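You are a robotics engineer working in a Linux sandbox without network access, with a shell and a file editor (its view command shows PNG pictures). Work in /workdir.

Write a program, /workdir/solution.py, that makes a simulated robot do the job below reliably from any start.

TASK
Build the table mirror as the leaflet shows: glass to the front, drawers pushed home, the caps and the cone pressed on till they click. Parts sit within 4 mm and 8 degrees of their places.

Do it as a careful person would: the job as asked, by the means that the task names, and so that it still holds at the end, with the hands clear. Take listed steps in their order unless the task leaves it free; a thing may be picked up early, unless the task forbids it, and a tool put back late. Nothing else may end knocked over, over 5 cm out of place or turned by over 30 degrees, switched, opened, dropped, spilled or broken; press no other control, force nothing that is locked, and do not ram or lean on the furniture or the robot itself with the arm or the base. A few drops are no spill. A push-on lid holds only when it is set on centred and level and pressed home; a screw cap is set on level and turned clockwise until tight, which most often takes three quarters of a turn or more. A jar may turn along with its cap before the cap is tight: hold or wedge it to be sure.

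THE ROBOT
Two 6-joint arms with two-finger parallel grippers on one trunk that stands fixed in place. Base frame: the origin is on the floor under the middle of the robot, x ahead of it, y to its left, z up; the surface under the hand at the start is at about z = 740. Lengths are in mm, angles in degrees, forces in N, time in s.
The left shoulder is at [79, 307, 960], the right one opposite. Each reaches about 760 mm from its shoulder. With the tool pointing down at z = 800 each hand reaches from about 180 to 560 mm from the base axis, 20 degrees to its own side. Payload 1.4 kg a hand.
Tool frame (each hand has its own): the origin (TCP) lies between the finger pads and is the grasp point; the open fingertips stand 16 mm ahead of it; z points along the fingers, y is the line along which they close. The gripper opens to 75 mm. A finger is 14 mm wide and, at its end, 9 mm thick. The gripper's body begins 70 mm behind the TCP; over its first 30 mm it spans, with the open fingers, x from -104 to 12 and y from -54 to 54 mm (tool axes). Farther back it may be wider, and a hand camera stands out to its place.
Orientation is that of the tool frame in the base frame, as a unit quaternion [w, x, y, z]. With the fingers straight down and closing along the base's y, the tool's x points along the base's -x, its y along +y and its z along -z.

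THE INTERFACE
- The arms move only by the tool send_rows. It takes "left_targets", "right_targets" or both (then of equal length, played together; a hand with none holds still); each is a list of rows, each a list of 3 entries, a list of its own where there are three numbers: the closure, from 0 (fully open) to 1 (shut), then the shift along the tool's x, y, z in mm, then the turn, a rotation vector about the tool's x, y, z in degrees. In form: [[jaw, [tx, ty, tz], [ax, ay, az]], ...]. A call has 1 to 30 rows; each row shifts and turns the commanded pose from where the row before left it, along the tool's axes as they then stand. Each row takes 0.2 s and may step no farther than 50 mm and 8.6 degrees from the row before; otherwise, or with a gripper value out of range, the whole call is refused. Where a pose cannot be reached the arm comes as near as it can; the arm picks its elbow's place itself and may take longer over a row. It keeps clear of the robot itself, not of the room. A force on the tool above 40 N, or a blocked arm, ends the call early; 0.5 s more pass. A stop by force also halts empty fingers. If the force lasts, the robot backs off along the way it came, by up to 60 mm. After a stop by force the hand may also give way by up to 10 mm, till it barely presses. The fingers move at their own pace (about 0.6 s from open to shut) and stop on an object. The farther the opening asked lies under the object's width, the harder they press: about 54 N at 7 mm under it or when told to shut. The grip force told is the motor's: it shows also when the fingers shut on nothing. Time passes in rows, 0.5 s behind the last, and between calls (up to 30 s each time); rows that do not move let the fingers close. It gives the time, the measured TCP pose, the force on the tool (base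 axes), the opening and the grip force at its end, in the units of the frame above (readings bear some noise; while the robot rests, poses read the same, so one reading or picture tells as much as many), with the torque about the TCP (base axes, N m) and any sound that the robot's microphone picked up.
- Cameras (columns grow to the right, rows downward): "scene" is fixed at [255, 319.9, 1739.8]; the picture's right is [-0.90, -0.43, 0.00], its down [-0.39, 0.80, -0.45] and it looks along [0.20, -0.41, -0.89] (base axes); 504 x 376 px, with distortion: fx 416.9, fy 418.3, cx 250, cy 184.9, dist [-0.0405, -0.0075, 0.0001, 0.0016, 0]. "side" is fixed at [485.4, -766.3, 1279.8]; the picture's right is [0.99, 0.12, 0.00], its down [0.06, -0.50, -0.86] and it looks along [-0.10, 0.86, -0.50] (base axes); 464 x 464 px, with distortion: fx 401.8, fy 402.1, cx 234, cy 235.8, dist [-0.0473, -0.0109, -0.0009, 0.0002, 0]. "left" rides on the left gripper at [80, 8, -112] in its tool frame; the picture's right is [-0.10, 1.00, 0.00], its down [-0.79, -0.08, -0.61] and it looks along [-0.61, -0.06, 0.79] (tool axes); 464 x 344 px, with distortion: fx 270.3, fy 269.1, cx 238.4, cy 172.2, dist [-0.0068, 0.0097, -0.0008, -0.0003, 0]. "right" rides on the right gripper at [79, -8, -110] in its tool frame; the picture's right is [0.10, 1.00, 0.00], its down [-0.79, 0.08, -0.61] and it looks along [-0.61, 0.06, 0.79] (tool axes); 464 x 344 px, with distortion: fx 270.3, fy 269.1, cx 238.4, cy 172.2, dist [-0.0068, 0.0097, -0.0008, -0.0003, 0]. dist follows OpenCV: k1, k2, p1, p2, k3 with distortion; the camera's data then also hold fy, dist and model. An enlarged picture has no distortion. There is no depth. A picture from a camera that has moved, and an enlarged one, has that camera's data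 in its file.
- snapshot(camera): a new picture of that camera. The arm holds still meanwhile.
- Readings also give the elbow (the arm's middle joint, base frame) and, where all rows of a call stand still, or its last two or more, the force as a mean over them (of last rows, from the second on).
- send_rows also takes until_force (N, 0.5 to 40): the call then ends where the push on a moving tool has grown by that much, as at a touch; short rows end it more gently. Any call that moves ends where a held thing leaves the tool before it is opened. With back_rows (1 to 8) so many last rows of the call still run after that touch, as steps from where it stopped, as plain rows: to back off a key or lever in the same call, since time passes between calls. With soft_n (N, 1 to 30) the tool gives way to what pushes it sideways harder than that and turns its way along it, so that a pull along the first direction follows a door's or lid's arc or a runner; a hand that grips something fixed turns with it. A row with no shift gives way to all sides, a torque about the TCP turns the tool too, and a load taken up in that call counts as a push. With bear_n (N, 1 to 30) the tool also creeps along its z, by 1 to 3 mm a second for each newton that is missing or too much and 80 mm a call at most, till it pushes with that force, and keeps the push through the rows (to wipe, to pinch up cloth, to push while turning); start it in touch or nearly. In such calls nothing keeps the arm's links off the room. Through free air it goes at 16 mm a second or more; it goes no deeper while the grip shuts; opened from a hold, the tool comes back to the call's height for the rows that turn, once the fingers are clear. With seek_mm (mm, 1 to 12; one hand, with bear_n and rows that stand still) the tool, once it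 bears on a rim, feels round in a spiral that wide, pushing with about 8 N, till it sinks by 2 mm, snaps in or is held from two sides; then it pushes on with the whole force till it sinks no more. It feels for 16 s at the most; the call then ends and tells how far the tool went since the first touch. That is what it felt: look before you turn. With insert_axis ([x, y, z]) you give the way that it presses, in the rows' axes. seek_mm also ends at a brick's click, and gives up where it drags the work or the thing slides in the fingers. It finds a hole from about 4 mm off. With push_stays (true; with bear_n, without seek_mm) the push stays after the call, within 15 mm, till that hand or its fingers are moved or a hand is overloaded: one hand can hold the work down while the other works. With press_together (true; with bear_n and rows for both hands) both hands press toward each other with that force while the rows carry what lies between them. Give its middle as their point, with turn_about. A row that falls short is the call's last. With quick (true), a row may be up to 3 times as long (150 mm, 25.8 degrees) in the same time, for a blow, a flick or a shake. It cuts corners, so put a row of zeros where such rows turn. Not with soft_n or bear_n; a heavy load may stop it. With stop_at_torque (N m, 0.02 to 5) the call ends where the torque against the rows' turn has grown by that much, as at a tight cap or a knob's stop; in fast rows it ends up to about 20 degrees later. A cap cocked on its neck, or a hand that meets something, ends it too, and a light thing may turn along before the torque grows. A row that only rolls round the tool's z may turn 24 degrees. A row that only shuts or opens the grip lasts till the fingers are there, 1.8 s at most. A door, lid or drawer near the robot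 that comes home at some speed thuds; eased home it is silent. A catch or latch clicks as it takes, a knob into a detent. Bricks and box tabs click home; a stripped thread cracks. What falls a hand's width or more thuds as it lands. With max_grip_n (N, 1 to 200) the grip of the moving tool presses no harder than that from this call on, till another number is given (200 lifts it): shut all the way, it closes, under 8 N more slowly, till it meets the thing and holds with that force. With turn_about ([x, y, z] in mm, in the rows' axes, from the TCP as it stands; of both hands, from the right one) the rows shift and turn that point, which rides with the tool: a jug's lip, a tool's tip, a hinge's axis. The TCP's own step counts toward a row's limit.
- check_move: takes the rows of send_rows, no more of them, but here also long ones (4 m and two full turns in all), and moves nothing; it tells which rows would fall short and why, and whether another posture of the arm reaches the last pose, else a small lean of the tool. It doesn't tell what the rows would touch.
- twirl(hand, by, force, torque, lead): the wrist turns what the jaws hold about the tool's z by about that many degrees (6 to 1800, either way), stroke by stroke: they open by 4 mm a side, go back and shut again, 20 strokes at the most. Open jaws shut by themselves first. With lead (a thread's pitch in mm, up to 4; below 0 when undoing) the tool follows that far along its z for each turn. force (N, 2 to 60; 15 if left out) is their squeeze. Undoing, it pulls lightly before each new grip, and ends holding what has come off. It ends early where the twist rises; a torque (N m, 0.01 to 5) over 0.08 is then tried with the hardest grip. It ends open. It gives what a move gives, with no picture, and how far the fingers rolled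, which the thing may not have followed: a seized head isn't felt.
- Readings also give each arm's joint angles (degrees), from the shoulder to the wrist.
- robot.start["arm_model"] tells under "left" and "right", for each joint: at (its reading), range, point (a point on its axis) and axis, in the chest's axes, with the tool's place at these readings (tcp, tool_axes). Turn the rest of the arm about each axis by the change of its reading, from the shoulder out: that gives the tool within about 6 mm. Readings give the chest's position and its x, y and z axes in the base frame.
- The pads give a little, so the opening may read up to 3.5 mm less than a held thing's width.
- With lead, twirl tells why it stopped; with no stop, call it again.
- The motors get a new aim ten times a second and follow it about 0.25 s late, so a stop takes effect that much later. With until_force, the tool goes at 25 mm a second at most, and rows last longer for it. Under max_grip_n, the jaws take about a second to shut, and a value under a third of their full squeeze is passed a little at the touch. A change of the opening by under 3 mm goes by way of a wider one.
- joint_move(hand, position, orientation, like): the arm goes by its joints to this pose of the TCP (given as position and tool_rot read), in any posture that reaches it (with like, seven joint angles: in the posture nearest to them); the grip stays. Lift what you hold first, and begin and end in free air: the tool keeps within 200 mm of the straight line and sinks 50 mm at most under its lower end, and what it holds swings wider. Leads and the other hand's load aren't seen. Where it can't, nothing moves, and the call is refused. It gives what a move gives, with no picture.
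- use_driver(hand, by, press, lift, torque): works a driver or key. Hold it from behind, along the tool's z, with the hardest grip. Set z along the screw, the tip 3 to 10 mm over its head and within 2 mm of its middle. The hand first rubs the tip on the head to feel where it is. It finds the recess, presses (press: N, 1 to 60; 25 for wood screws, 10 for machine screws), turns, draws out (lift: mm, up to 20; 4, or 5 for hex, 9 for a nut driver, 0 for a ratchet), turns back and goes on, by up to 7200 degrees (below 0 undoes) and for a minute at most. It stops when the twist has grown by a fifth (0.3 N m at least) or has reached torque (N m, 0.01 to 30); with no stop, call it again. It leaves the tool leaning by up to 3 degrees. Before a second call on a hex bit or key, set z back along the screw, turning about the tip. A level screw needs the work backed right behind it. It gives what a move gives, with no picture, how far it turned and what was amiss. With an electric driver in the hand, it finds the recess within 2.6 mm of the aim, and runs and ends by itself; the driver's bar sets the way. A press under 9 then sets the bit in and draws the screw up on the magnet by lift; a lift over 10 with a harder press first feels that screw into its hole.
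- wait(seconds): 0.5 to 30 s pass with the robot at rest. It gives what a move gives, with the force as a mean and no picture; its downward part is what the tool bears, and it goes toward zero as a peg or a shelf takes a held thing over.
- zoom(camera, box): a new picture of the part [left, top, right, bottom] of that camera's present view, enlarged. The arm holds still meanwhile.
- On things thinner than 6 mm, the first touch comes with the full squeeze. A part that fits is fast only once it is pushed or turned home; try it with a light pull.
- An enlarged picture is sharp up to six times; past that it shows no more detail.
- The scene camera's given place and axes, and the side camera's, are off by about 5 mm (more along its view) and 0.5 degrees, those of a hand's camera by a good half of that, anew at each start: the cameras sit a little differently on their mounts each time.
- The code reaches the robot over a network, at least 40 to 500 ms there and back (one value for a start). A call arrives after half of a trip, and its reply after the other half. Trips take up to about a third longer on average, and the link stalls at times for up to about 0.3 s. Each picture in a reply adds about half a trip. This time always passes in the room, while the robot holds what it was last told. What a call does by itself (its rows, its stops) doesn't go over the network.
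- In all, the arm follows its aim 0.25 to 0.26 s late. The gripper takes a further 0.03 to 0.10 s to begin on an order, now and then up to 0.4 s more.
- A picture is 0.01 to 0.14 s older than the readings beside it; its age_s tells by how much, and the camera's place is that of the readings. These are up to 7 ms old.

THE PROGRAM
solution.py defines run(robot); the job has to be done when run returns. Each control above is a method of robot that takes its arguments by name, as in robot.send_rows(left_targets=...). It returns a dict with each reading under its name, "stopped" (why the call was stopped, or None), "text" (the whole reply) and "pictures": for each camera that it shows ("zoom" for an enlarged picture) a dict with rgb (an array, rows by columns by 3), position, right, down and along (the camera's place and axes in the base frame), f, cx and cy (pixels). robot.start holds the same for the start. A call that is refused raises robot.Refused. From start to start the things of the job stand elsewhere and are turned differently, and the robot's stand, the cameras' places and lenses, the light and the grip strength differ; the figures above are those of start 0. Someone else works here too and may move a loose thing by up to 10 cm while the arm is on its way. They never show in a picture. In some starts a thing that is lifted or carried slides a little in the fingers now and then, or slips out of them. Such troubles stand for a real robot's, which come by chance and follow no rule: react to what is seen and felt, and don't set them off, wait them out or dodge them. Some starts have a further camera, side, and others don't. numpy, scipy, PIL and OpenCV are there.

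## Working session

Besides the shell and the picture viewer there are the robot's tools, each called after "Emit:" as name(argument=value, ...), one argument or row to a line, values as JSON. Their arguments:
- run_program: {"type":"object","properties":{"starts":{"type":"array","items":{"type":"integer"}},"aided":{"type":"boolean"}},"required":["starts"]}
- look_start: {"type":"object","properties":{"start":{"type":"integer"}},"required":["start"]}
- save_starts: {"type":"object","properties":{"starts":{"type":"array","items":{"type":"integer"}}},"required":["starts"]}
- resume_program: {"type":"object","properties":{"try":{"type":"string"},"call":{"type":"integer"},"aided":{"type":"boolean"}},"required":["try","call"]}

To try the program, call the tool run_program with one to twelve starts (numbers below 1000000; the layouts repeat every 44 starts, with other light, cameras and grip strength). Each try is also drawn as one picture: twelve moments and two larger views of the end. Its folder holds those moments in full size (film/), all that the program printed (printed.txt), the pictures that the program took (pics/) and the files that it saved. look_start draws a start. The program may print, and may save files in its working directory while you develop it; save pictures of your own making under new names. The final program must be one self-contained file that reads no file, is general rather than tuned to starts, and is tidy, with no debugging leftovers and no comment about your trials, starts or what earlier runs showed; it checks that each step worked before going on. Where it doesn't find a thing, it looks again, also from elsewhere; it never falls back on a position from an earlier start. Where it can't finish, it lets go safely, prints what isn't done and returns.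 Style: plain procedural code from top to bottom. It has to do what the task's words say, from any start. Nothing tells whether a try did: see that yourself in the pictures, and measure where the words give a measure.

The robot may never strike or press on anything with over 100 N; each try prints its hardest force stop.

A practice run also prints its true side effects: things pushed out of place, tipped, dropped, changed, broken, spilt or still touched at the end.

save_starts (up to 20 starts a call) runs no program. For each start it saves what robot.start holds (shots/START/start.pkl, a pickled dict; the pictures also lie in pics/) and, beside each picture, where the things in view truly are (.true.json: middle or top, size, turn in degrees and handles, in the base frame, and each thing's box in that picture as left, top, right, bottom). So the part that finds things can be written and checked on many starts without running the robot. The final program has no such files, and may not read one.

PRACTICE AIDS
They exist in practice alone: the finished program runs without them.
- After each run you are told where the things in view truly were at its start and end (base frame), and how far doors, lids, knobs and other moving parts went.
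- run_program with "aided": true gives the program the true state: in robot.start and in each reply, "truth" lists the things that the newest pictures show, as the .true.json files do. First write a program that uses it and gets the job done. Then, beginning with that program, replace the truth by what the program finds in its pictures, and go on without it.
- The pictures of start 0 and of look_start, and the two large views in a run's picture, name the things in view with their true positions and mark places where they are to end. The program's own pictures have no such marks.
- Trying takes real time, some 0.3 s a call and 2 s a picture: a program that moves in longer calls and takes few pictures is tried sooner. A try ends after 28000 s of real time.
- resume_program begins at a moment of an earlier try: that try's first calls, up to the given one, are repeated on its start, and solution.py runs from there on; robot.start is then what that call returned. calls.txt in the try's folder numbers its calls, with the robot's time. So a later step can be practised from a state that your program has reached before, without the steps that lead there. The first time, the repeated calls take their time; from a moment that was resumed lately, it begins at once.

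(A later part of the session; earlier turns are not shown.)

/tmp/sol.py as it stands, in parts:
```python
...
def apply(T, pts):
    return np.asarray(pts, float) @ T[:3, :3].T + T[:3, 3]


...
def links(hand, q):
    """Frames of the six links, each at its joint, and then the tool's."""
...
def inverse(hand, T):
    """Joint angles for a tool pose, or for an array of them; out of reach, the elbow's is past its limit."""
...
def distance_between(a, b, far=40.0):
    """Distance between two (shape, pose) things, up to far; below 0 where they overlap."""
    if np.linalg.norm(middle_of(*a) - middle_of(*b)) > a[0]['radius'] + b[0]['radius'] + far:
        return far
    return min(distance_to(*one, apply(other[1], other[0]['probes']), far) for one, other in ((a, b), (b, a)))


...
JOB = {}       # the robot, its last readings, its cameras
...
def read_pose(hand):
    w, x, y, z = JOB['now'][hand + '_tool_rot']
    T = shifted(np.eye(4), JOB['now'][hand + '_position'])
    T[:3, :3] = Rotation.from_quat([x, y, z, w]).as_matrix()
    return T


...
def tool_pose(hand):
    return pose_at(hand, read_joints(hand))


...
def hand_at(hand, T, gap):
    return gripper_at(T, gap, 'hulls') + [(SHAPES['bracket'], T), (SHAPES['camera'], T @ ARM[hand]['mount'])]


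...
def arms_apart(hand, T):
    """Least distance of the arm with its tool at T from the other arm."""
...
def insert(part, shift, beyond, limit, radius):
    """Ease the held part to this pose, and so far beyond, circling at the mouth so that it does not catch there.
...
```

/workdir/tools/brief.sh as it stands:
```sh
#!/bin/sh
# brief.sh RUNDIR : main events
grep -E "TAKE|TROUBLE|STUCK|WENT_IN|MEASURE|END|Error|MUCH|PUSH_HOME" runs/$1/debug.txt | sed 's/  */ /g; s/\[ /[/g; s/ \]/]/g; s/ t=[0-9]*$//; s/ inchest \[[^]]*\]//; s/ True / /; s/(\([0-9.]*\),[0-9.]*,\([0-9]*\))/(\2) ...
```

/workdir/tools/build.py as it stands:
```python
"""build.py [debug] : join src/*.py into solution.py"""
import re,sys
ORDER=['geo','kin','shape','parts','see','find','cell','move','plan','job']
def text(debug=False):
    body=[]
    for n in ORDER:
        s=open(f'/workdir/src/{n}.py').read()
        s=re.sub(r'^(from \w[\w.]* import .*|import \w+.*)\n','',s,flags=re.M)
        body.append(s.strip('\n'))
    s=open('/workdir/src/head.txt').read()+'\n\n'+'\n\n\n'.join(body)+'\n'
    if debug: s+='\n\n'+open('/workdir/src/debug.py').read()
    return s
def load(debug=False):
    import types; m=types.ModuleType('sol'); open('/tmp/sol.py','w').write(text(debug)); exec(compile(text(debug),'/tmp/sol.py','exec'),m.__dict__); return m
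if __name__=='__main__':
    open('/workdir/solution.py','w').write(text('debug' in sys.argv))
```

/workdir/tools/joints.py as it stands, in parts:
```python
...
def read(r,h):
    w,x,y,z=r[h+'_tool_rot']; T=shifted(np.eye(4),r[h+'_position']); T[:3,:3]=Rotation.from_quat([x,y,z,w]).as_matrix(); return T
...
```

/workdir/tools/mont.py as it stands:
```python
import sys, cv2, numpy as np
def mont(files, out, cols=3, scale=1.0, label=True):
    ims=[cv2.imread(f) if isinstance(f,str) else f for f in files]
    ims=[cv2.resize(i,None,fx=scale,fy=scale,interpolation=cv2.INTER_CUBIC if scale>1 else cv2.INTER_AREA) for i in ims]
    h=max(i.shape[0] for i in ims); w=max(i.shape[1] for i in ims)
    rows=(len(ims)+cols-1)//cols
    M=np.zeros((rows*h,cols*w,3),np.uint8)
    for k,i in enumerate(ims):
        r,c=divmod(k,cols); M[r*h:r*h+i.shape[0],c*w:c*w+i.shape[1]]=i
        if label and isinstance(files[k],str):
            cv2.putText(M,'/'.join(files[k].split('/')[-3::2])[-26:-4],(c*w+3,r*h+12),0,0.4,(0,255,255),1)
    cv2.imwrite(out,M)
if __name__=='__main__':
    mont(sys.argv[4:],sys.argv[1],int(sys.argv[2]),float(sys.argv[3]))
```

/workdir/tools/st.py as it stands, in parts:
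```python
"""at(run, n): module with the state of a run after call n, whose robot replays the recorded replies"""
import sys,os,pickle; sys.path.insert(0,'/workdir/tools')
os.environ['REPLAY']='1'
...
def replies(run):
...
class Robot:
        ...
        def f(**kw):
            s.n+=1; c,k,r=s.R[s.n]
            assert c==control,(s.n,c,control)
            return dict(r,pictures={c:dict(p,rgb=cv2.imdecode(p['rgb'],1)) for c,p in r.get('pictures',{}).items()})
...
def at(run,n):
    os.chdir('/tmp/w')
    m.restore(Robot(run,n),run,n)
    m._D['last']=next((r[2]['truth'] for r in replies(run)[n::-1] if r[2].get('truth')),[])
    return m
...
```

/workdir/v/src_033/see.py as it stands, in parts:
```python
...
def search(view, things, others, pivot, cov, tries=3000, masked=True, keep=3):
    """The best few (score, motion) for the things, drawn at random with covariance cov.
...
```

```bash
cd /workdir; cat > /tmp/a.py <<'E'
import sys; sys.path.insert(0,'/workdir/tools')
from st import *
for run,n in (('033_start21',533),('032_start94',396)):
    m=at(run,n)
    m.JOB['now']=replies(run)[n][2]
    ch={}
    for side in m.SIDE:
        tool=m.read_pose(side)
        fr=m.links(side,m.inverse(side,tool))
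        elbow,wrist,last=(f[:3,3] for f in fr[2:5])
        ch[side]=dict(elbow=elbow,mid=(elbow+wrist)/2,wrist=wrist,last=last,palm=m.apply(tool,(-44,0,-85)),cam=m.apply(tool,(80,0,-115)),tip=m.apply(tool,(0,0,0)),heel=m.apply(tool,(-104,0,-85)))
        print(side,{k:v.round() for k,v in ch[side].items()})
    d=sorted((np.linalg.norm(a-b),ka,kb) for ka,a in ch['left'].items() for kb,b in ch['right'].items())
    print([(round(x),a,b) for x,a,b in d[:6]], m.arms_apart('right',m.tool_pose('right')))
    A,B=(m.hand_at(s,m.read_pose(s),75) for s in m.SIDE)
    print(sorted((round(m.distance_between(a,b,400)),i,j) for i,a in enumerate(A) for j,b in enumerate(B))[:4])
E
OMP_NUM_THREADS=1 python3 /tmp/a.py; ls runs/033_start21/film; sed -n '/^\[39[3-8]\]/p' runs/032_start94/debug.txt | cut -c1-200
```

```text
left {'elbow': array([ 127.,  173., 1193.]), 'mid': array([ 185.,   62., 1206.]), 'wrist': array([ 243.,  -49., 1218.]), 'last': array([ 245.,  -53., 1144.]), 'palm': array([ 263.,  -49., 1065.]), 'cam': array([ 366.,   -0., 1121.]), 'tip': array([320., -27., 992.]), 'heel': array([ 210.,  -74., 1052.])}
right {'elbow': array([ -15., -339., 1203.]), 'mid': array([  97., -281., 1213.]), 'wrist': array([ 208., -222., 1224.]), 'last': array([ 214., -219., 1151.]), 'palm': array([ 233., -238., 1074.]), 'cam': array([ 106., -225., 1071.]), 'tip': array([ 210., -256.,  983.]), 'heel': array([ 291., -241., 1089.])}
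[(167, 'heel', 'palm'), (168, 'last', 'last'), (176, 'heel', 'last'), (176, 'wrist', 'wrist'), (184, 'heel', 'cam'), (184, 'wrist', 'last')] 47.98925235970205
[(42, 0, 2), (44, 2, 2), (45, 0, 0), (47, 2, 0)]
left {'elbow': array([  62.,  137., 1182.]), 'mid': array([  64.,   13., 1201.]), 'wrist': array([  66., -112., 1219.]), 'last': array([  66., -132., 1148.]), 'palm': array([  95., -152., 1075.]), 'cam': array([ -14.,  -90., 1049.]), 'tip': array([  90., -154.,  979.]), 'heel': array([ 142., -178., 1100.])}
right {'elbow': array([ -14., -249., 1200.]), 'mid': array([  89., -320., 1218.]), 'wrist': array([ 191., -391., 1235.]), 'last': array([ 191., -391., 1161.]), 'palm': array([ 191., -391., 1080.]), 'cam': array([  89., -321., 1110.]), 'tip': array([ 155., -365.,  995.]), 'heel': array([ 241., -425., 1080.])}
[(151, 'last', 'elbow'), (153, 'heel', 'cam'), (159, 'wrist', 'elbow'), (173, 'palm', 'cam'), (192, 'heel', 'mid'), (192, 'palm', 'elbow')] 32.98546038126668
[(69, 2, 0), (70, 1, 3), (71, 2, 2), (75, 2, 3)]
00_0s.png
01_49s.png
02_93s.png
03_177s.png
04_305s.png
05_434s.png
06_666s.png
07_870s.png
08_1023s.png
09_1212s.png
10_1355s.png
11_1485s.png
[394] LOOK l board found fix [-1.2  0.   0.7] m 252/350
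[394] SEEK post 2 2 0.01(0.02,0.01,230) 0.02(0.06,0.01,230) 0.01(0.02,0.01,245) 0.01(0.05,0.01,222) 0.02(0.08,0.01,216) 0.01(0.03,0.00,206) 0.01(0.03,0.01,198) 0.01(0.04,0.01,222) 0.02(0.07,0.01,235) 
[394] TROUBLE the post 2 is not where it seemed to be
[394] RECOVER t=598
[395]   r 0 d0 {'seconds': 1.0} p[ 155.1 -365.4  995. ] F[0.8 1.1 0. ] gap 74.9 
[396]   l 7 d[ 0.9  1.6 67. ]  p[  89.8 -153.6  979.1] F[-0.3  1.5 -1.7] gap 74.9 
[396] SURVEY t=600
[397]   l 30 d[162.8 291.1  34.7]  p[ 306.8   87.5 1012.4] F[ 1.2 -1.7  1.3] gap 74.9 
[398]   l 30 d[-108.4  216.6   -0.1]  p[ 253.9  317.6 1016.2] F[1.  0.4 0.5] gap 74.9 
```

```bash
cd /workdir; grep -H "SEEK \(cap\|cone\|dish\)" runs/0[123]*/debug.txt | grep -v "^[^ ]*\[[0-9]\?[0-9]\] " | sed 's/0\.[0-9]*([^)]*) //g; s/runs.//; s/.debug.txt//' | cut -c1-210 | tail -50
```

```text
027_start19:[278] SEEK dish 1 NONE
027_start19:[278] SEEK cone 1 at [ 315.8 -259.4  772.6] up [-0.  0.  1.] t1 true [([305.0, -257.0, 773.0], 0)]
027_start19:[281] SEEK dish 1 NONE
027_start19:[291] SEEK cone 2 at [ 316.2 -259.1  772.5] up [-0. -0.  1.] t0 true [([305.0, -257.0, 773.0], 0)]
027_start19:[335] SEEK dish 1 at [527.8 185.2 755.8] up [0. 0. 1.] t0 true [([515.0, 186.0, 756.0], 0)]
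027_start19:[341] SEEK dish 2 at [528.7 184.9 756.2] up [ 0. -0.  1.] t0 true [([515.0, 186.0, 756.0], 0)]
032_start92:[206] SEEK cone 1 at [369.  -99.9 772.5] up [ 0. -0.  1.] t0 true [([368.0, -101.0, 773.0], 0)]
032_start92:[212] SEEK cone 2 at [ 368.6 -100.   772.6] up [ 0. -0.  1.] t0 true [([368.0, -101.0, 773.0], 0)]
032_start92:[278] SEEK dish 1 at [528.8 157.7 755.8] up [-0.  0.  1.] t0 true [([527.0, 157.0, 756.0], 180)]
032_start92:[284] SEEK dish 2 at [528.6 157.4 755.5] up [ 0. -0.  1.] t0 true [([527.0, 157.0, 756.0], 180)]
032_start92:[446] SEEK cap 2 1 at [349.8 -73.6 758.3] up [0.1 1.  0.1] t85 true [([349.0, -76.0, 759.0], 0), ([336.0, -139.0, 759.0], 0)]
032_start92:[452] SEEK cap 2 2 at [350.1 -75.3 759.1] up [-0.  0.  1.] t1 true [([349.0, -76.0, 759.0], 0), ([336.0, -139.0, 759.0], 0)]
033_start20:[443] SEEK cap 1 1 at [ 396. -203.  759.] up [0. 0. 1.] t0 true []
033_start20:[450] SEEK cap 1 2 at [ 396.1 -202.5  758.8] up [-0. -0.  1.] t1 true []
033_start27:[450] SEEK cap 2 1 at [ 345.9 -234.9  758.9] up [-0.  0.  1.] t1 true []
033_start27:[456] SEEK cap 2 2 at [ 345.4 -234.3  754.3] up [ 0. -0. -1.] t177 true []
```

```bash
cd /workdir; n=$(grep -n TROUBLE runs/033_start26/debug.txt | head -1 | cut -d: -f1); sed -n "$((n-32)),$((n+12))p" runs/033_start26/debug.txt | cut -c1-190; sh tools/brief.sh 033_start26 MEASURE | head -40
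```

```text
[162] LOOK l chest found fix [ 0.1  0.4 -0.4] m 431/524 0.67(0.81,0.75,310)
[162]    chest moved [-0.5 -0.5  0.   0.   0.  -0.1] est [450.4  41.7 785. ] y-151.3 t0.0
[163]   l 5 d[  2.4  -6.4 -22.9]  p[439.9 206.6 786.3] F[ 1.7  0.6 -0.8] gap 0.1 
[164]   l 2 d[ 3.  -6.5  1. ]  p[442.1 200.3 787.5] F[0.9 1.2 0. ] gap 0.1 
[165]   l 8 d[ 11.9 -20.7   0.1]  p[454.  179.1 788.5] F[-0.8  1.   0.9] gap 0.1 
[165]    lag [-0.1 -0.4 -0.7]
[166]   l 6 d[  7.5 -13.9   0.2]  p[460.8 165.4 788.1] F[-0.4 -0.6  0.2] gap 0.1 
[166]    lag [-0.5  0.1 -0.1]
[167]   l 6 d[  7.5 -13.9   0.1]  p[468.5 153.4 788. ] F[-1.4  1.   0.4] gap 0.1 
[167]    lag [0.6 1.7 0.1]
[168]   l 7 d[-11.1  20.4  21.7]  p[458.1 172.1 809.3] F[ 1.2 -0.2 -1.9] gap 0.1 
[168] INSPECT t=381
[169]   l 9 d[ -14.1 -103.1  103.1]  p[422.6 110.3 939.2] F[-1.7  1.1 -0.7] gap 74.8 
[171] LOOK l chest found fix [-0.4 -0.3  1.3] m 1114/1435 0.67(0.77,0.82,375)
[171]    chest moved [ 0.5  0.6  0.   0.   0.  -0.1] est [450.9  42.3 785. ] y-151.3 t0.0
[171] MEASURE green drawer True 0.65(0.74,0.82,54) off [-0.4  0.9  0. ] inchest [-64.6 -45.1  12.1] r[-0.  -0.  -0.3]
[171] NEXT_STEP t=386
[171] BRING pink drawer t=386
[171] TAKE pink drawer left pitch 15 w 58 cost 1.3 t=387
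[172]   l 13 d[  56.1  259.5 -134.1]  p[551.4 345.6 808. ] F[ 2.8  0.9 -1.2] gap 74.8 
[174] LOOK l pink drawer found fix [-1.4  1.5 -1.7] m 416/863 0.41(0.49,0.79,199) 0.41(0.49,0.79,199) 0.23(0.36,0.51,217)
[174]    pink drawer moved MUCH [ 2.6 -4.8 -4.2 -1.3  4.1  6.5] inchest [-283.9 -150.8    4. ] r[ -11.8   13.5 -131.8]
[175]   l 2 d[ 7.1 -7.4 -1.5]  p[556.7 338.4 808.8] F[-0.3  0.  -0.1] gap 74.8 
[177] LOOK l pink drawer found fix [ 0.7 -0.3  0.3] m 402/801 0.36(0.45,0.71,208) 0.37(0.46,0.71,208) 0.21(0.33,0.46,234)
[177]    pink drawer moved MUCH [-1.7  2.5  0.7 -0.6  0.  -3.1] inchest [-281.9 -152.     4.8] r[ -11.    14.4 -134.7]
[178]   l 7 d[ 18.2   0.6 -37.9] {'until_force': 18} p[572.9 340.2 770.8] F[-4.2  1.1  3.3] gap 74.8 
[179] LOOK l pink drawer found fix [-0.7  1.   0.3] m 218/398
[179]    pink drawer moved [ 1.1 -1.  -0.1 -0.   0.3  0.1] inchest [-282.3 -150.6    4.6] r[ -10.8   14.1 -134.7]
[180]   l 3 d[ 7.3 -3.7 -6.3]  p[573.3 338.9 768.8] F[-8.1  4.  16.4] gap 75.0 
[181]   l 2 d[ 7.  -2.4 -4.2]  p[573.4 338.  767.2] F[-13.1   6.   27.3] gap 74.9 
[182]   l 2 d[ 6.9 -1.5 -2.6]  p[573.3 337.5 765.2] F[-14.6   7.8  33.6] gap 74.5 
[183]   l 1 d[0. 0. 0.] {'max_grip_n': 40} p[581.1 330.5 770.2] F[ 3.7 -0.2  2.7] gap 57.2 {'stopped': 'stopped in row 1 (left hand): the force on the tool passed its limit at 40 N (the read
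[183] TROUBLE the left arm was stopped: stopped in row 1 (left hand): the force on the tool passed its limit at 40 N (the readings are from after the stop); the commanded pose is now the mea
[183] RECOVER t=410
[184]   r 0 d0 {'seconds': 1.0} p[ 153.6 -363.6  995.8] F[-0.3  0.2 -0.6] gap 75.2 {'stops so far': '1, the hardest at 40 N'}
[185]   l 1 d[0. 0. 0.]  p[581.7 333.2 770.3] F[-1.1  0.1  2.6] gap 74.8 {'stops so far': '1, the hardest at 40 N'}
[186]   l 8 d[-24.4   8.3  37.1]  p[550.5 338.5 801.3] F[ 2.3  0.  -0.7] gap 74.9 {'stops so far': '1, the hardest at 40 N'}
[187]   l 10 d[ 0.3 -0.4 89.9]  p[549.9 339.6 890.5] F[ 1.9  0.5 -0.9] gap 74.9 {'stops so far': '1, the hardest at 40 N'}
[187] SURVEY t=420
[188]   l 18 d[-316.5 -121.8  205.5]  p[153.2 366.2 997.6] F[0.1 1.  1.1] gap 74.9 {'stops so far': '1, the hardest at 40 N'}
[193] STOCK missing [] chest est [451.2  42.7 785. ] y-151.4 t0.0
[193] NEXT_STEP t=427
[193] SET_CHEST t=427
[193] TAKE chest left pitch 0 w 22.4 cost 2.3 t=439
[194]   l 20 d[-113.  -377.1 -134.1]  p[394.   -8.3 868. ] F[-2.7  2.8  0.1] gap 42.1 {'stops so far': '1, the hardest at 40 N'}
[32] TAKE dish left pitch 12 w 44.2 cost 1.1
[54] dish moved MUCH [-3.3 -0.7 0.7 0.2 -0. -0.] r[0.5 0.3 157.3]
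[54] TAKE chest left pitch 36 w 22.4 cost 11.1
[75] chest moved MUCH [-0.7 -4.6 0. 0. 0. -0.3]
[75] TAKE purple left pitch 30 w 58 cost 0.8
[111] WENT_IN purple []
[116] PUSH_HOME purple
[128] TAKE green left pitch 30 w 58 cost 0.0
[154] WENT_IN green []
[159] PUSH_HOME green
[171] TAKE pink left pitch 15 w 58 cost 1.3
[174] pink moved MUCH [2.6 -4.8 -4.2 -1.3 4.1 6.5] r[-11.8 13.5 -131.8]
[177] pink moved MUCH [-1.7 2.5 0.7 -0.6 0. -3.1] r[-11. 14.4 -134.7]
[183] TROUBLE the left arm was stopped: stopped in row 1 (left hand): the force on the tool passed its limit at 40 N (the readings
[193] TAKE chest left pitch 0 w 22.4 cost 2.3
[213] TROUBLE the chest cannot be brought to its place
[223] TAKE chest left pitch 12 w 22.4 cost 2.2
[246] chest moved MUCH [0.7 -2.1 0. 0. 0. 0.1]
[246] TROUBLE the chest cannot be brought to its place
[258] TAKE chest left pitch 12 w 22.4 cost 2.2
[280] TROUBLE the chest cannot be brought to its place
[290] TAKE pink left pitch 15 w 58 cost 8.0
[293] pink moved MUCH [1.5 -3.1 0.3 -1.8 0.5 3.] r[1.2 -20.4 165.8]
[302] held pink slid MUCH [-3.8 -0.3 -2.1 -0.2 13.2 -0.4] r[10.4 10.3 90.4]
[302] TROUBLE the pink cannot be put there as it lies in the fingers
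[321] pink moved MUCH [-2.1 1.6 1.4 2.1 -0.1 0.3] r[-1.7 1.6 -89.5]
[321] TAKE pink left pitch 12 w 58 cost 7.7
[349] WENT_IN pink []
[354] chest moved MUCH [-2.9 -0.9 -0. 0. 0. 0.2]
[354] PUSH_HOME pink
[368] chest moved MUCH [2.5 1.1 0. 0. 0. 1.]
[368] TAKE cone right pitch 12 w 23.8 cost 0.3
[397] WENT_IN cone ['snap']
[402] TAKE dish left pitch 12 w 44.2 cost 0.0
[431] WENT_IN dish []
[436] TAKE post 2 left pitch 36 w 13.8 cost 0.7
[440] post 2 moved MUCH [0.8 3.3 0.4 0.2 0.9 -2.5] r[-0.2 -1.9 -5.3]
[468] WENT_IN post 2 []
[473] TAKE post 1 right pitch 24 w 13.8 cost 0.0
[503] WENT_IN post 1 []
```

```bash
cd /workdir; ls runs/033_start26/dbg | head -50 | tr '\n' ' '; python3 tools/mont.py v/m.png 1 1.4 runs/033_start26/dbg/0174.jpg runs/033_start26/dbg/0293.jpg; grep "SEEK pink" runs/033_start26/debug.txt | cut -c1-250
```

```text
0011s.jpg 0015.jpg 0019.jpg 0021.jpg 0026.jpg 0030.jpg 0032.jpg 0036.jpg 0038.jpg 0045.jpg 0048.jpg 0054.jpg 0057.jpg 0059.jpg 0066.jpg 0069.jpg 0075.jpg 0078.jpg 0080.jpg 0086.jpg 0087.jpg 0089.jpg 0091.jpg 0092.jpg 0094.jpg 0096.jpg 0097.jpg 0099.jpg 0101.jpg 0102.jpg 0104.jpg 0106.jpg 0107.jpg 0116.jpg 0119.jpg 0128.jpg 0131.jpg 0133.jpg 0139.jpg 0140.jpg 0142.jpg 0144.jpg 0145.jpg 0147.jpg 0149.jpg 0150.jpg 0159.jpg 0162.jpg 0171.jpg 0174.jpg [11] SEEK pink drawer 1 0.70(0.79,0.84,127) 0.77(0.85,0.86,115) 0.65(0.85,0.66,114) 0.52(0.73,0.60,131) 0.26(0.43,0.44,119) at [584.9 324.9 763.5] up [-0.3 -0.   0.9] t18 true []
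```

View /workdir/v/m.png

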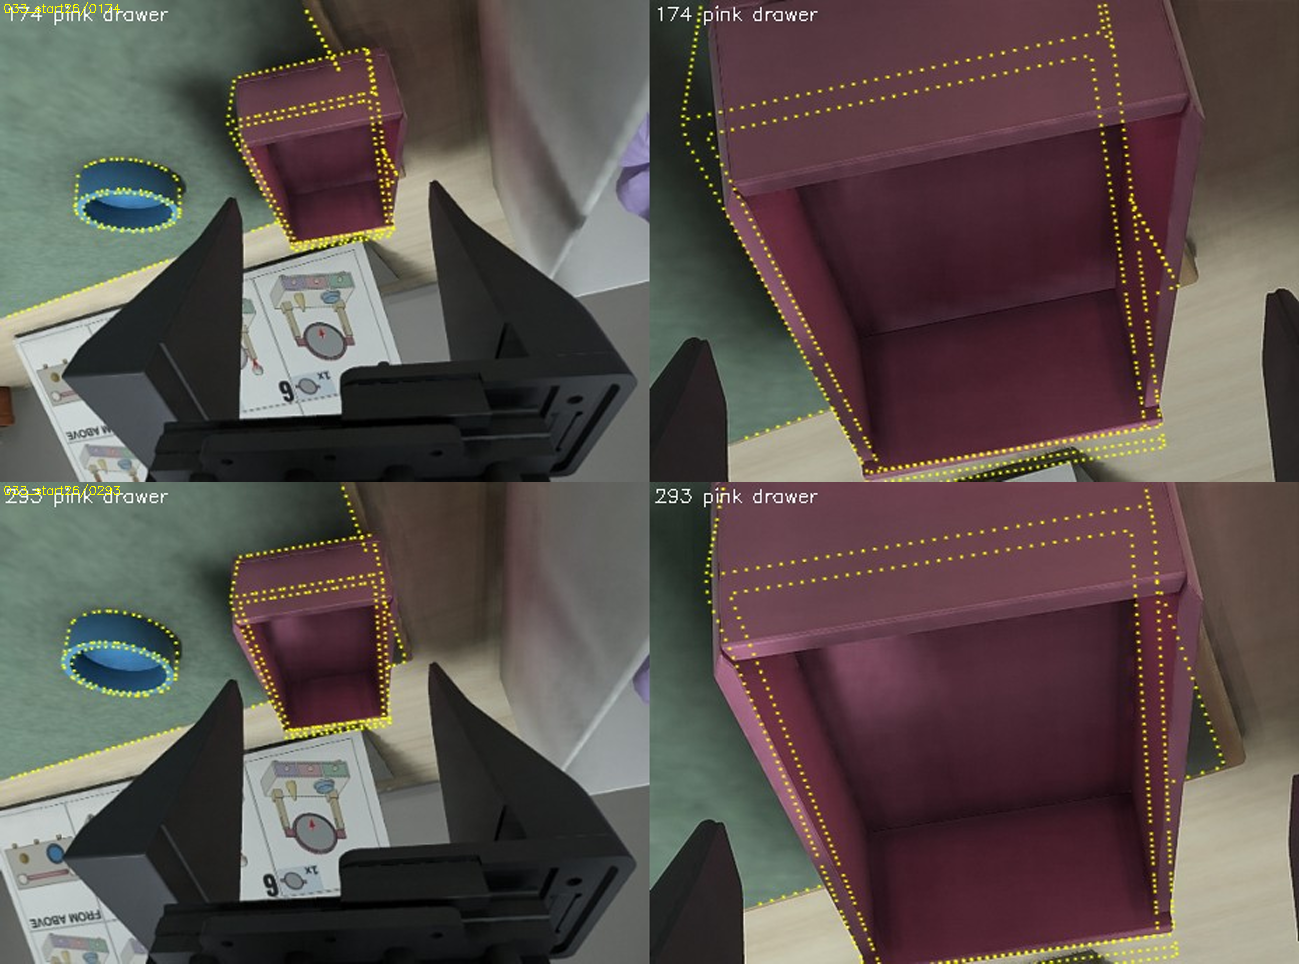

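```bash
cd /workdir; cat > /tmp/a.py <<'E'
import glob,re,collections,numpy as np
sh=collections.defaultdict(list); rem=[]
for f in sorted(glob.glob('/workdir/runs/0[23][1-9]_*/debug.txt')):
    if int(f.split('/')[-2][:3])<25: continue
    L=open(f).read().split('\n')
    for i,l in enumerate(L):
        if ' TAKE ' in l:
            name=re.search(r'TAKE (.*?) (left|right)',l).group(1); kind=name.rstrip(' 12').split()[-1]
            moves=[]; last=None
            for k in L[i+1:i+40]:
                if 'TROUBLE' in k: break
                if 'LOOK' in k:
                    moves=[]
                    s=re.search(r'm \d+/\d+ (\d\.\d+)\((\d\.\d+),(\d\.\d+)',k)
                    if s and 'found' in k: last=(float(s.group(2)),float(s.group(1)),f.split('/')[-2],k.split()[0])
                elif 'max_grip' in k:
                    if len(moves)>1: rem.append((round(moves[1],1),kind,f.split('/')[-2],k.split()[0]))
                    break
                else:
                    d=re.search(r' d\[([^\]]*)\]',k)
                    if d: moves.append(np.linalg.norm([float(x) for x in d.group(1).split()]))
            if last: sh[kind].append(last)
for k,v in sh.items():
    v.sort(); print(k,len(v),'median',v[len(v)//2][0],v[:5])
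print(len(rem),sorted(rem)[-12:])
E
python3 /tmp/a.py | tr -d "'"; cat src/see.py | sed -n '/^def locate/,$p'
```

```text
dish 74 median 0.9 [(0.55, 0.5, 032_start94, [251]), (0.65, 0.46, 026_start18, [246]), (0.66, 0.6, 032_start92, [287]), (0.67, 0.56, 033_start23, [37]), (0.68, 0.54, 032_start94, [240])]
chest 59 median 0.8 [(0.63, 0.61, 031_start104, [64]), (0.73, 0.71, 033_start20, [59]), (0.74, 0.7, 025_start12, [35]), (0.76, 0.72, 026_start17, [61]), (0.76, 0.72, 033_start21, [58])]
drawer 192 median 0.73 [(0.45, 0.36, 033_start26, [177]), (0.49, 0.41, 031_start104, [127]), (0.49, 0.41, 033_start26, [293]), (0.51, 0.34, 027_start60, [77]), (0.58, 0.53, 027_start54, [135])]
cone 49 median 0.91 [(0.8, 0.71, 027_start62, [206]), (0.85, 0.72, 033_start21, [304]), (0.85, 0.73, 033_start25, [274]), (0.85, 0.78, 031_start63, [304]), (0.87, 0.77, 027_start54, [255])]
post 77 median 0.81 [(0.62, 0.59, 025_start10, [354]), (0.65, 0.62, 027_start46, [296]), (0.66, 0.6, 031_start57, [374]), (0.67, 0.63, 025_start4, [234]), (0.67, 0.63, 026_start15, [256])]
mirror 49 median 0.76 [(0.56, 0.53, 031_start44, [358]), (0.61, 0.54, 031_start49, [474]), (0.61, 0.56, 031_start63, [439]), (0.65, 0.58, 031_start49, [445]), (0.66, 0.6, 031_start57, [440])]
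cap 74 median 0.87 [(0.53, 0.43, 027_start55, [442]), (0.57, 0.48, 032_start92, [456]), (0.59, 0.49, 027_start58, [469]), (0.63, 0.55, 025_start7, [393]), (0.66, 0.54, 027_start62, [406])]
146 [(np.float64(2.6), mirror, 027_start58, [381]), (np.float64(2.6), mirror, 033_start26, [517]), (np.float64(2.7), dish, 025_start9, [290]), (np.float64(2.7), mirror, 032_start90, [395]), (np.float64(2.7), mirror, 033_start27, [365]), (np.float64(2.7), post, 027_start46, [301]), (np.float64(3.3), drawer, 031_start63, [72]), (np.float64(3.3), drawer, 032_start89, [81]), (np.float64(3.6), drawer, 031_start60, [212]), (np.float64(6.0), drawer, 033_start26, [299]), (np.float64(8.5), drawer, 033_start23, [138]), (np.float64(8.5), drawer, 033_start26, [183])]
def locate(views, body, others, cov, tries=1500, masked=True):
    """Search for a body round its supposed pose, first in the last view: its motion and how well it fits."""
    pivot = middle_of(*body[0])
    best = {'move': np.eye(4), 'cov': cov, 'share': 0.0, 'amount': 0.0, 'colour': 0.0, 'score': 0.0}
    for _, M in search(views[-1], body, others, pivot, cov, tries, masked):
        fit = adjust(views, [body], [cov], others, pivot, EXACT, [np.eye(4), M], (2, 1.4, 1.1))
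        colour = colour_share(views[-1], moved(fit['moves'][1], body), others)
        share = fit['share'] @ fit['amount'] / max(fit['amount'].sum(), 1)
        score = share * (0.3 + 0.7 * colour)
        if score > best['score']:
            best = {'move': fit['moves'][1], 'cov': fit['covs'][1], 'share': share, 'amount': fit['amount'].sum(),
                    'colour': colour, 'score': score}
    return best
```

```bash
cd /workdir; sed -n '/^\[12[5-9]\]/p;/^\[13[0-9]\]/p;/^\[14[0-3]\]/p' runs/033_start23/debug.txt | cut -c1-170; python3 tools/mont.py v/m.png 1 1.1 runs/033_start23/dbg/013[2-5].jpg runs/031_start104/dbg/0127.jpg
```

```text
[126] LOOK r chest found fix [ 0.8  0.5 -0.5] m 1067/1349 0.66(0.78,0.78,364)
[126]    chest moved [0.6 0.9 0.  0.  0.  0.1] est [ 462.2 -111.9  785. ] y-92.3 t0.0
[126] MEASURE pink drawer True 0.76(0.82,0.88,54) off [-0.5  0.6  0. ] inchest [ -0.7 -45.4  12.1] r[-0.  -0.  -0.4]
[126] NEXT_STEP t=333
[126] BRING green drawer t=334
[126] TAKE green drawer right pitch 15 w 58 cost 2.1 t=335
[127]   r 22 d[-203.6   86.2 -122.1]  p[329.3 117.1 806.6] F[-2.  -2.5  0.5] gap 74.9 
[129] LOOK r green drawer found fix [ 0.6 -0.  -3.6] m 776/940 0.50(0.71,0.58,219) 0.50(0.71,0.58,220) 0.36(0.51,0.57,197)
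[129]    green drawer moved MUCH [  0.7  -0.1   2.9 -11.6  -2.3   0.8] inchest [-208.  -140.    -1.2] r[ -0.1   0.  106.8]
[130]   r 3 d[-3.9 10.   9.4]  p[324.7 125.7 818.2] F[-1.8 -2.8 -1. ] gap 74.9 
[132] LOOK r green drawer found fix [-1.1  0.3 -0.6] m 749/866 0.62(0.76,0.73,232) 0.61(0.76,0.72,232) 0.47(0.62,0.66,204)
[132]    green drawer moved [-1.1 -0.1  0.1 -0.2  0.  -0. ] inchest [-207.8 -141.2   -1. ] r[ -0.3  -0.1 106.7]
[133]   r 6 d[ -1.7  10.6 -39.6] {'until_force': 18} p[323.  135.9 781.5] F[-0.4  0.   2. ] gap 74.8 
[134] LOOK r green drawer found fix [ 1.1 -0.3 -0. ] m 360/435
[134]    green drawer moved [ 0.1  0.3 -0.3 -0.  -0.  -0. ] inchest [-208.1 -141.    -1.4] r[ -0.3  -0.1 106.7]
[135]   r 3 d[-1.1  3.1 -9.8]  p[325.8 145.1 775.6] F[-2.1 -3.1  6.8] gap 74.8 
[136]   r 2 d[-4.  -6.4 -4. ]  p[325.8 144.7 774.4] F[-0.2 -2.  11.8] gap 75.0 
[137]   r 2 d[-4.1 -5.9 -2.9]  p[325.9 143.7 772.6] F[-0.4 -2.6 13.4] gap 74.9 
[138]   r 1 d[0. 0. 0.] {'max_grip_n': 40} p[327.6 145.7 773.3] F[ 0.9  0.4 12.4] gap 57.5 
[139]   r 3 d[-4.8 -5.9 19. ]  p[313.9 125.7 780.6] F[ 0.1 -0.4  0.6] gap 57.5 
[139] PUT_DOWN t=402
[139] APPROACH t=402
[140]   r 30 d[  18.7 -124.1   72.3]  p[339.1   2.7 854.8] F[ 1.9  2.8 -1. ] gap 57.5 
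[141]   r 18 d[-28.5 -87.4 -10.5]  p[316.5 -86.6 844.2] F[1.7 1.1 0.4] gap 57.5 
[142] LOOK r board found fix [-0.6  0.   1.4] m 229/317 0.56(0.73,0.66,282) 0.56(0.73,0.66,284)
[142]    held green drawer slid [ 2.4  0.2  2.  -0.2 -0.2  1.6] inchest [  27.7 -150.8   73.4] r[-2.6  0.5 88.4]
[143]   r 3 d[  5.3   6.8 -47.5]  p[320.  -80.  797.6] F[ 0.  -0.7  1.2] gap 57.5 
[143] LINE_UP t=422
```

View /workdir/v/m.png

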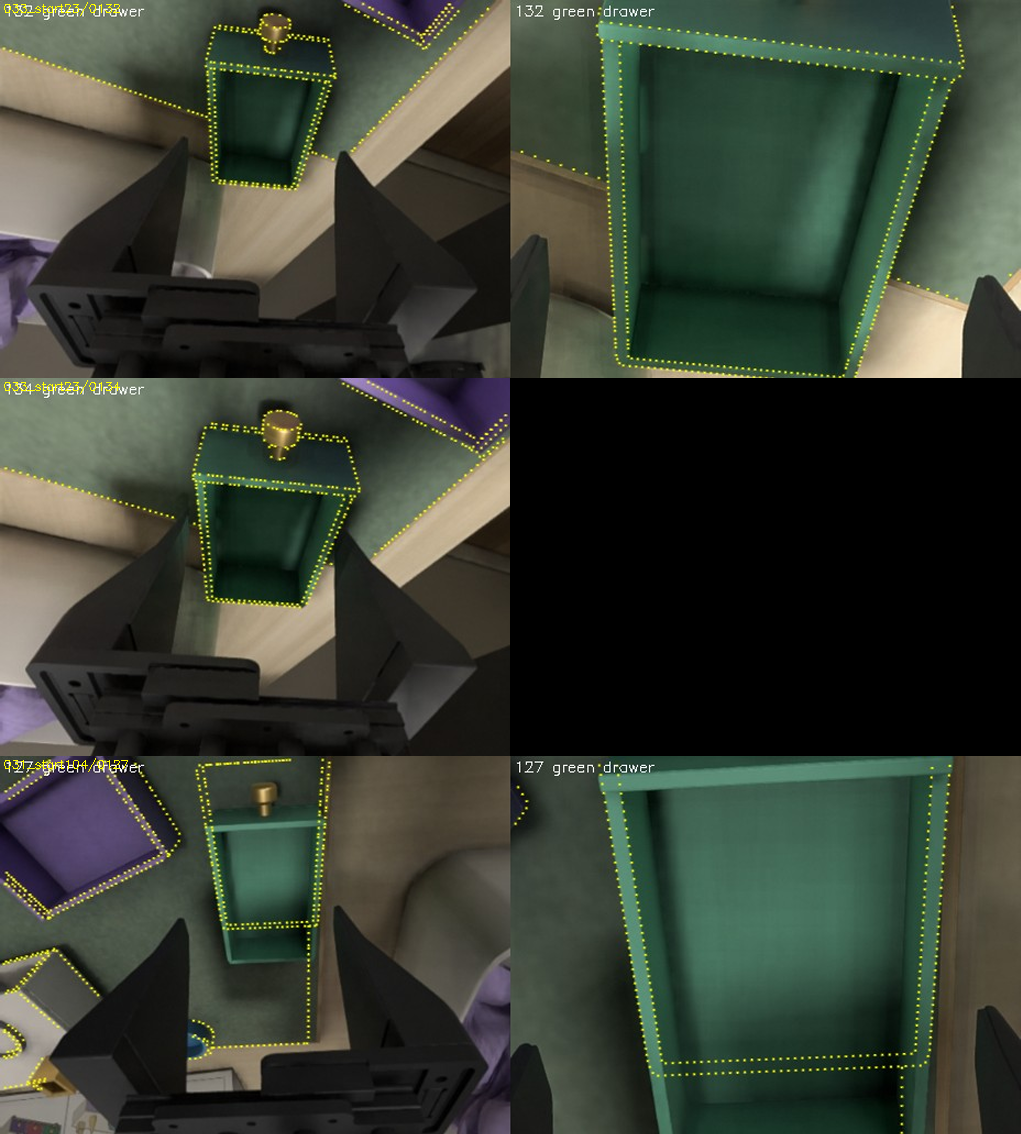

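```bash
cd /workdir; cat > /tmp/a.py <<'E'
import glob,json,numpy as np
rows=[]
for s in range(20):
    T={}
    for f in glob.glob(f'/workdir/shots/{s}/pics/*.true.json'):
        d=json.load(open(f)); d=d if isinstance(d,list) else d.get('things',d)
        for t in d: T[t['name']]=t
    b=next((t for n,t in T.items() if 'board' in n),None); k=next((t for n,t in T.items() if 'basket' in n),None)
    if s==0: print([(n,t.get('size')) for n,t in T.items() if 'basket' in n or 'shirt' in n or 'leaflet' in n])
    if b and k:
        a=np.radians(b['yaw']); R=np.array([[np.cos(a),-np.sin(a)],[np.sin(a),np.cos(a)]])
        c=np.array(k['centre'][:2])+np.array([(x,y) for x in (-.5,.5) for y in (-.5,.5)])*k['size'][:2]
        print(s,k['size'],((c-b['centre'][:2])@R).round().tolist())
E
python3 /tmp/a.py; sed -n '/^def distance_to/,/^def hidden_by/p' src/shape.py
```

```text
[('white washing basket', [310.0, 250.0, 90.0]), ('lilac t-shirt', None), ('folded lilac t-shirt', [286.0, 372.0, 20.0])]
0 [310.0, 250.0, 90.0] [[-334.0, -46.0], [-584.0, -42.0], [-328.0, 264.0], [-578.0, 268.0]]
2 [310.0, 250.0, 90.0] [[-346.0, -78.0], [-596.0, -91.0], [-363.0, 231.0], [-612.0, 218.0]]
10 [310.0, 250.0, 90.0] [[-355.0, -65.0], [-605.0, -65.0], [-355.0, 245.0], [-605.0, 245.0]]
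12 [310.0, 250.0, 90.0] [[-355.0, -65.0], [-605.0, -65.0], [-355.0, 245.0], [-605.0, 245.0]]
14 [310.0, 250.0, 90.0] [[-322.0, -62.0], [-572.0, -58.0], [-317.0, 248.0], [-567.0, 252.0]]
18 [310.0, 250.0, 90.0] [[-348.0, -41.0], [-598.0, -37.0], [-342.0, 269.0], [-592.0, 273.0]]
def distance_to(shape, T, pts, far=40.0):
    """Least distance of the points from the shape at pose T, up to far."""
    local = apply(inv(T), pts)
    local = local[(np.abs(local - shape['middle']) < shape['half'] + far).all(axis=1)]
    return min(far, depth_in(shape, local).min()) if len(local) else far


def distance_between(a, b, far=40.0):
    """Distance between two (shape, pose) things, up to far; below 0 where they overlap."""
    if np.linalg.norm(middle_of(*a) - middle_of(*b)) > a[0]['radius'] + b[0]['radius'] + far:
        return far
    return min(distance_to(*one, apply(other[1], other[0]['probes']), far) for one, other in ((a, b), (b, a)))
```

```bash
cd /workdir; cat tools/ed.py; grep -h "LOOK . chest found" runs/03*/debug.txt | grep -o "m [0-9/]* 0\.[0-9]*(0\.[0-9]*" | sed 's/.*(//' | sort -n | awk '{a[NR]=$1} END{print NR, a[1],a[2],a[5],a[10],a[int(NR/100)],a[int(NR/2)]}'; sh tools/brief.sh 033_start24 | sed -n 1,60p | grep -B3 -A8 TROUBLE
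```

```text
"""sub(file, old, new): exact single replacement in src/"""
def sub(f, old, new):
    p=f'/workdir/src/{f}.py'; s=open(p).read()
    assert s.count(old)==1, (f, s.count(old), old[:70])
    open(p,'w').write(s.replace(old,new))
def between(f, a, b, new):
    p=f'/workdir/src/{f}.py'; s=open(p).read()
    i=s.index(a); j=s.index(b,i+1) if b else len(s)
    open(p,'w').write(s[:i]+new+s[j:])
2101 0.16 0.18 0.33 0.42 0.52 0.75
[244] MEASURE green 0.66(60) off [-0.8 -2.2 0.] r[-0. 0. -0.6]
[247] MEASURE green 0.64(54) off [-0.8 -2.4 0.1] r[-0.1 -0. -0.6]
[250] MEASURE green 0.37(48) off [-0.5 -2.8 0.1] r[-0.1 0. -0.5]
[250] TROUBLE not well seated: green
[258] PUSH_HOME green
[269] MEASURE green 0.71(54) off [-0.8 0.8 0.] r[-0. -0. -0.6]
[269] TAKE cone right pitch 12 w 23.8 cost 0.3
[304] WENT_IN cone ['snap']
[309] MEASURE cone 0.78(194) off [-0.2 -0.6 1.2] r[0.6 -0.6 90.]
[309] TAKE dish left pitch 12 w 44.2 cost 0.0
[333] WENT_IN dish []
[338] MEASURE dish 0.80(386) off [1. 1.4 -0.2] r[0.3 -0.3 90.]
```

```bash
cd /workdir; grep -A22 "WENT_IN mirror" runs/033_start24/debug.txt | cut -c1-170 | head -24; grep "MEASURE mirror" runs/033_start24/debug.txt | cut -c1-150; grep -H "LOOK . chest found" runs/03*/debug.txt | grep "m [0-9/]* 0\.[0-9]*(0\.[123]" | cut -c6-120
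```

```text
[443] WENT_IN mirror []
[444] LOOK l chest found fix [-0.3 -0.1 -0.1] m 464/639 0.59(0.72,0.74,370)
[444]    chest moved [-0.5  0.3  0.   0.   0.  -0.2] est [423.9 -69.3 785. ] y-131.5 t0.0
[446] LOOK r chest found fix [ 0.3 -0.   0.5] m 618/700 0.77(0.88,0.83,224) 0.76(0.85,0.84,225)
[446]    chest moved [ 0.6 -0.4  0.   0.   0.   0.2] est [424.5 -69.7 785. ] y-131.2 t0.0
[446]    held mirror slid [-0.5 -0.  -0.1 -0.  -0.8 -0. ] inchest [ -2.4  25.8 138.5] r[0.1 0.9 0. ]
[447] ACROSS l 0.75(0.82,0.88,580) 0.73(0.75,0.96,307) held mirror by [ 1.1 -0.   0.4  0.  -0.4 -0. ] inchest [ -1.4  25.8 139. ] r[0.1 0.5 0. ]
[448]   r 3 d[-1.   0.2  3.1]  p[448.6 -94.8 932.8] F[ 0.5  0.7 -0.9] gap 9.6 
[449]   r 1 d[-0.7 -0.6 -0. ]  p[447.1 -94.6 933.2] F[-0.9 -1.5 -1.8] gap 9.6 
[450]   r 1 d[ 0.8 -0.8 -0.4]  p[447.9 -95.7 933.2] F[-2.1 -1.6 -1.9] gap 9.6 
[450] LET_GO t=1211
[451]   r 1 d[0. 0. 0.]  p[448.8 -95.2 933.8] F[-0.8 -1.3 -1. ] gap 19.6 
[452]   r 6 d[-9.2 -9.5 45.8]  p[ 439.8 -105.4  977.8] F[ 0.7  0.3 -0.6] gap 19.6 
[452] INSPECT t=1215
[453]   r 18 d[-350.4   17.    59.6]  p[ 154.2 -367.9  996.6] F[-0.6  0.9  1. ] gap 19.6 
[454]   l 6 d[ 69.  -39.3 -97.7]  p[319.3  30.8 923.9] F[-0.8  0.1  0.3] gap 74.7 
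[456] LOOK l chest found fix [-0.8 -0.5 -0.7] m 1255/1723 0.57(0.68,0.78,608)
[456]    chest moved [-0.6  0.3  0.   0.   0.  -0.1] est [423.8 -69.4 785. ] y-131.4 t0.0
[456] MEASURE mirror True 0.64(0.67,0.94,460) off [-0.2  0.8 -0.6] inchest [ -0.2  27.3 137.1] r[0.1 0.4 0.4]
[456] NEXT_STEP t=1225
[456] BRING cap 2 t=1225
[456] TAKE cap 2 right pitch 12 w 26.6 cost 0.0 t=1225
[457]   l 17 d[-278.8  158.5  159.4]  p[156.3 363.8 995.8] F[ 0.1 -1.5 -1.3] gap 74.7 
[456] MEASURE mirror True 0.64(0.67,0.94,460) off [-0.2  0.8 -0.6] inchest [ -0.2  27.3 137.1] r[0.1 0.4 0.4]
[528] MEASURE mirror True 0.66(0.70,0.93,333) off [ 2.7 -0.3  1.2] inchest [  2.7  26.2 138.9] r[-0.1 -0.2 -0.1]
[532] MEASURE mirror True 0.64(0.65,0.97,460) off [ 1.4 -1.4  1.2] inchest [  1.4  25.1 138.9] r[0.1 0.  0.4]
[536] MEASURE mirror True 0.64(0.69,0.91,417) off [ 3.2 -0.2  0.3] inchest [  3.2  26.3 138. ] r[ 0.  -0.1 -0.2]
[560] MEASURE mirror True 0.67(0.70,0.96,474) off [-0.1 -0.5  1.6] inchest [ -0.1  26.  139.3] r[ 0.3 -0.1 -0.1]
[563] MEASURE mirror True 0.66(0.69,0.94,348) off [-0.4 -0.4  1.1] inchest [ -0.4  26.1 138.8] r[ 0.2 -0.2 -0.1]
032_start104/debug.txt:[278] LOOK r chest found fix [ 0.8 -0.  -1.5] m 665/907 0.14(0.16,0.83,40) 0.32(0.35,0.87,36
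032_start148/debug.txt:[278] LOOK r chest found fix [ 0.2  0.4 -0.8] m 648/927 0.28(0.34,0.73,40) 0.33(0.38,0.80,34
032_start60/debug.txt:[273] LOOK r chest found fix [ 0.7 -0.7 -0.3] m 582/804 0.30(0.36,0.76,36) 0.38(0.44,0.82,31)
032_start94/debug.txt:[260] LOOK l chest found fix [ 0.7 -0.2 -0.7] m 450/629 0.34(0.39,0.80,90) 0.51(0.63,0.73,95)
033_start21/debug.txt:[193] LOOK l chest found fix [-0.7 -0.4 -0.1] m 513/695 0.22(0.33,0.54,545) 0.40(0.44,0.89,49
033_start21/debug.txt:[313] LOOK r chest found fix [ 0.  -0.1 -1.2] m 353/437 0.19(0.25,0.65,49) 0.74(0.86,0.80,46)
033_start22/debug.txt:[324] LOOK r chest found fix [ 0.3 -1.7  0.2] m 574/750 0.19(0.24,0.69,46) 0.61(0.72,0.77,44)
033_start22/debug.txt:[545] LOOK r chest found fix [-0.9 -1.9 -1.1] m 197/228 0.11(0.18,0.42,33) 0.44(0.76,0.41,34)
```

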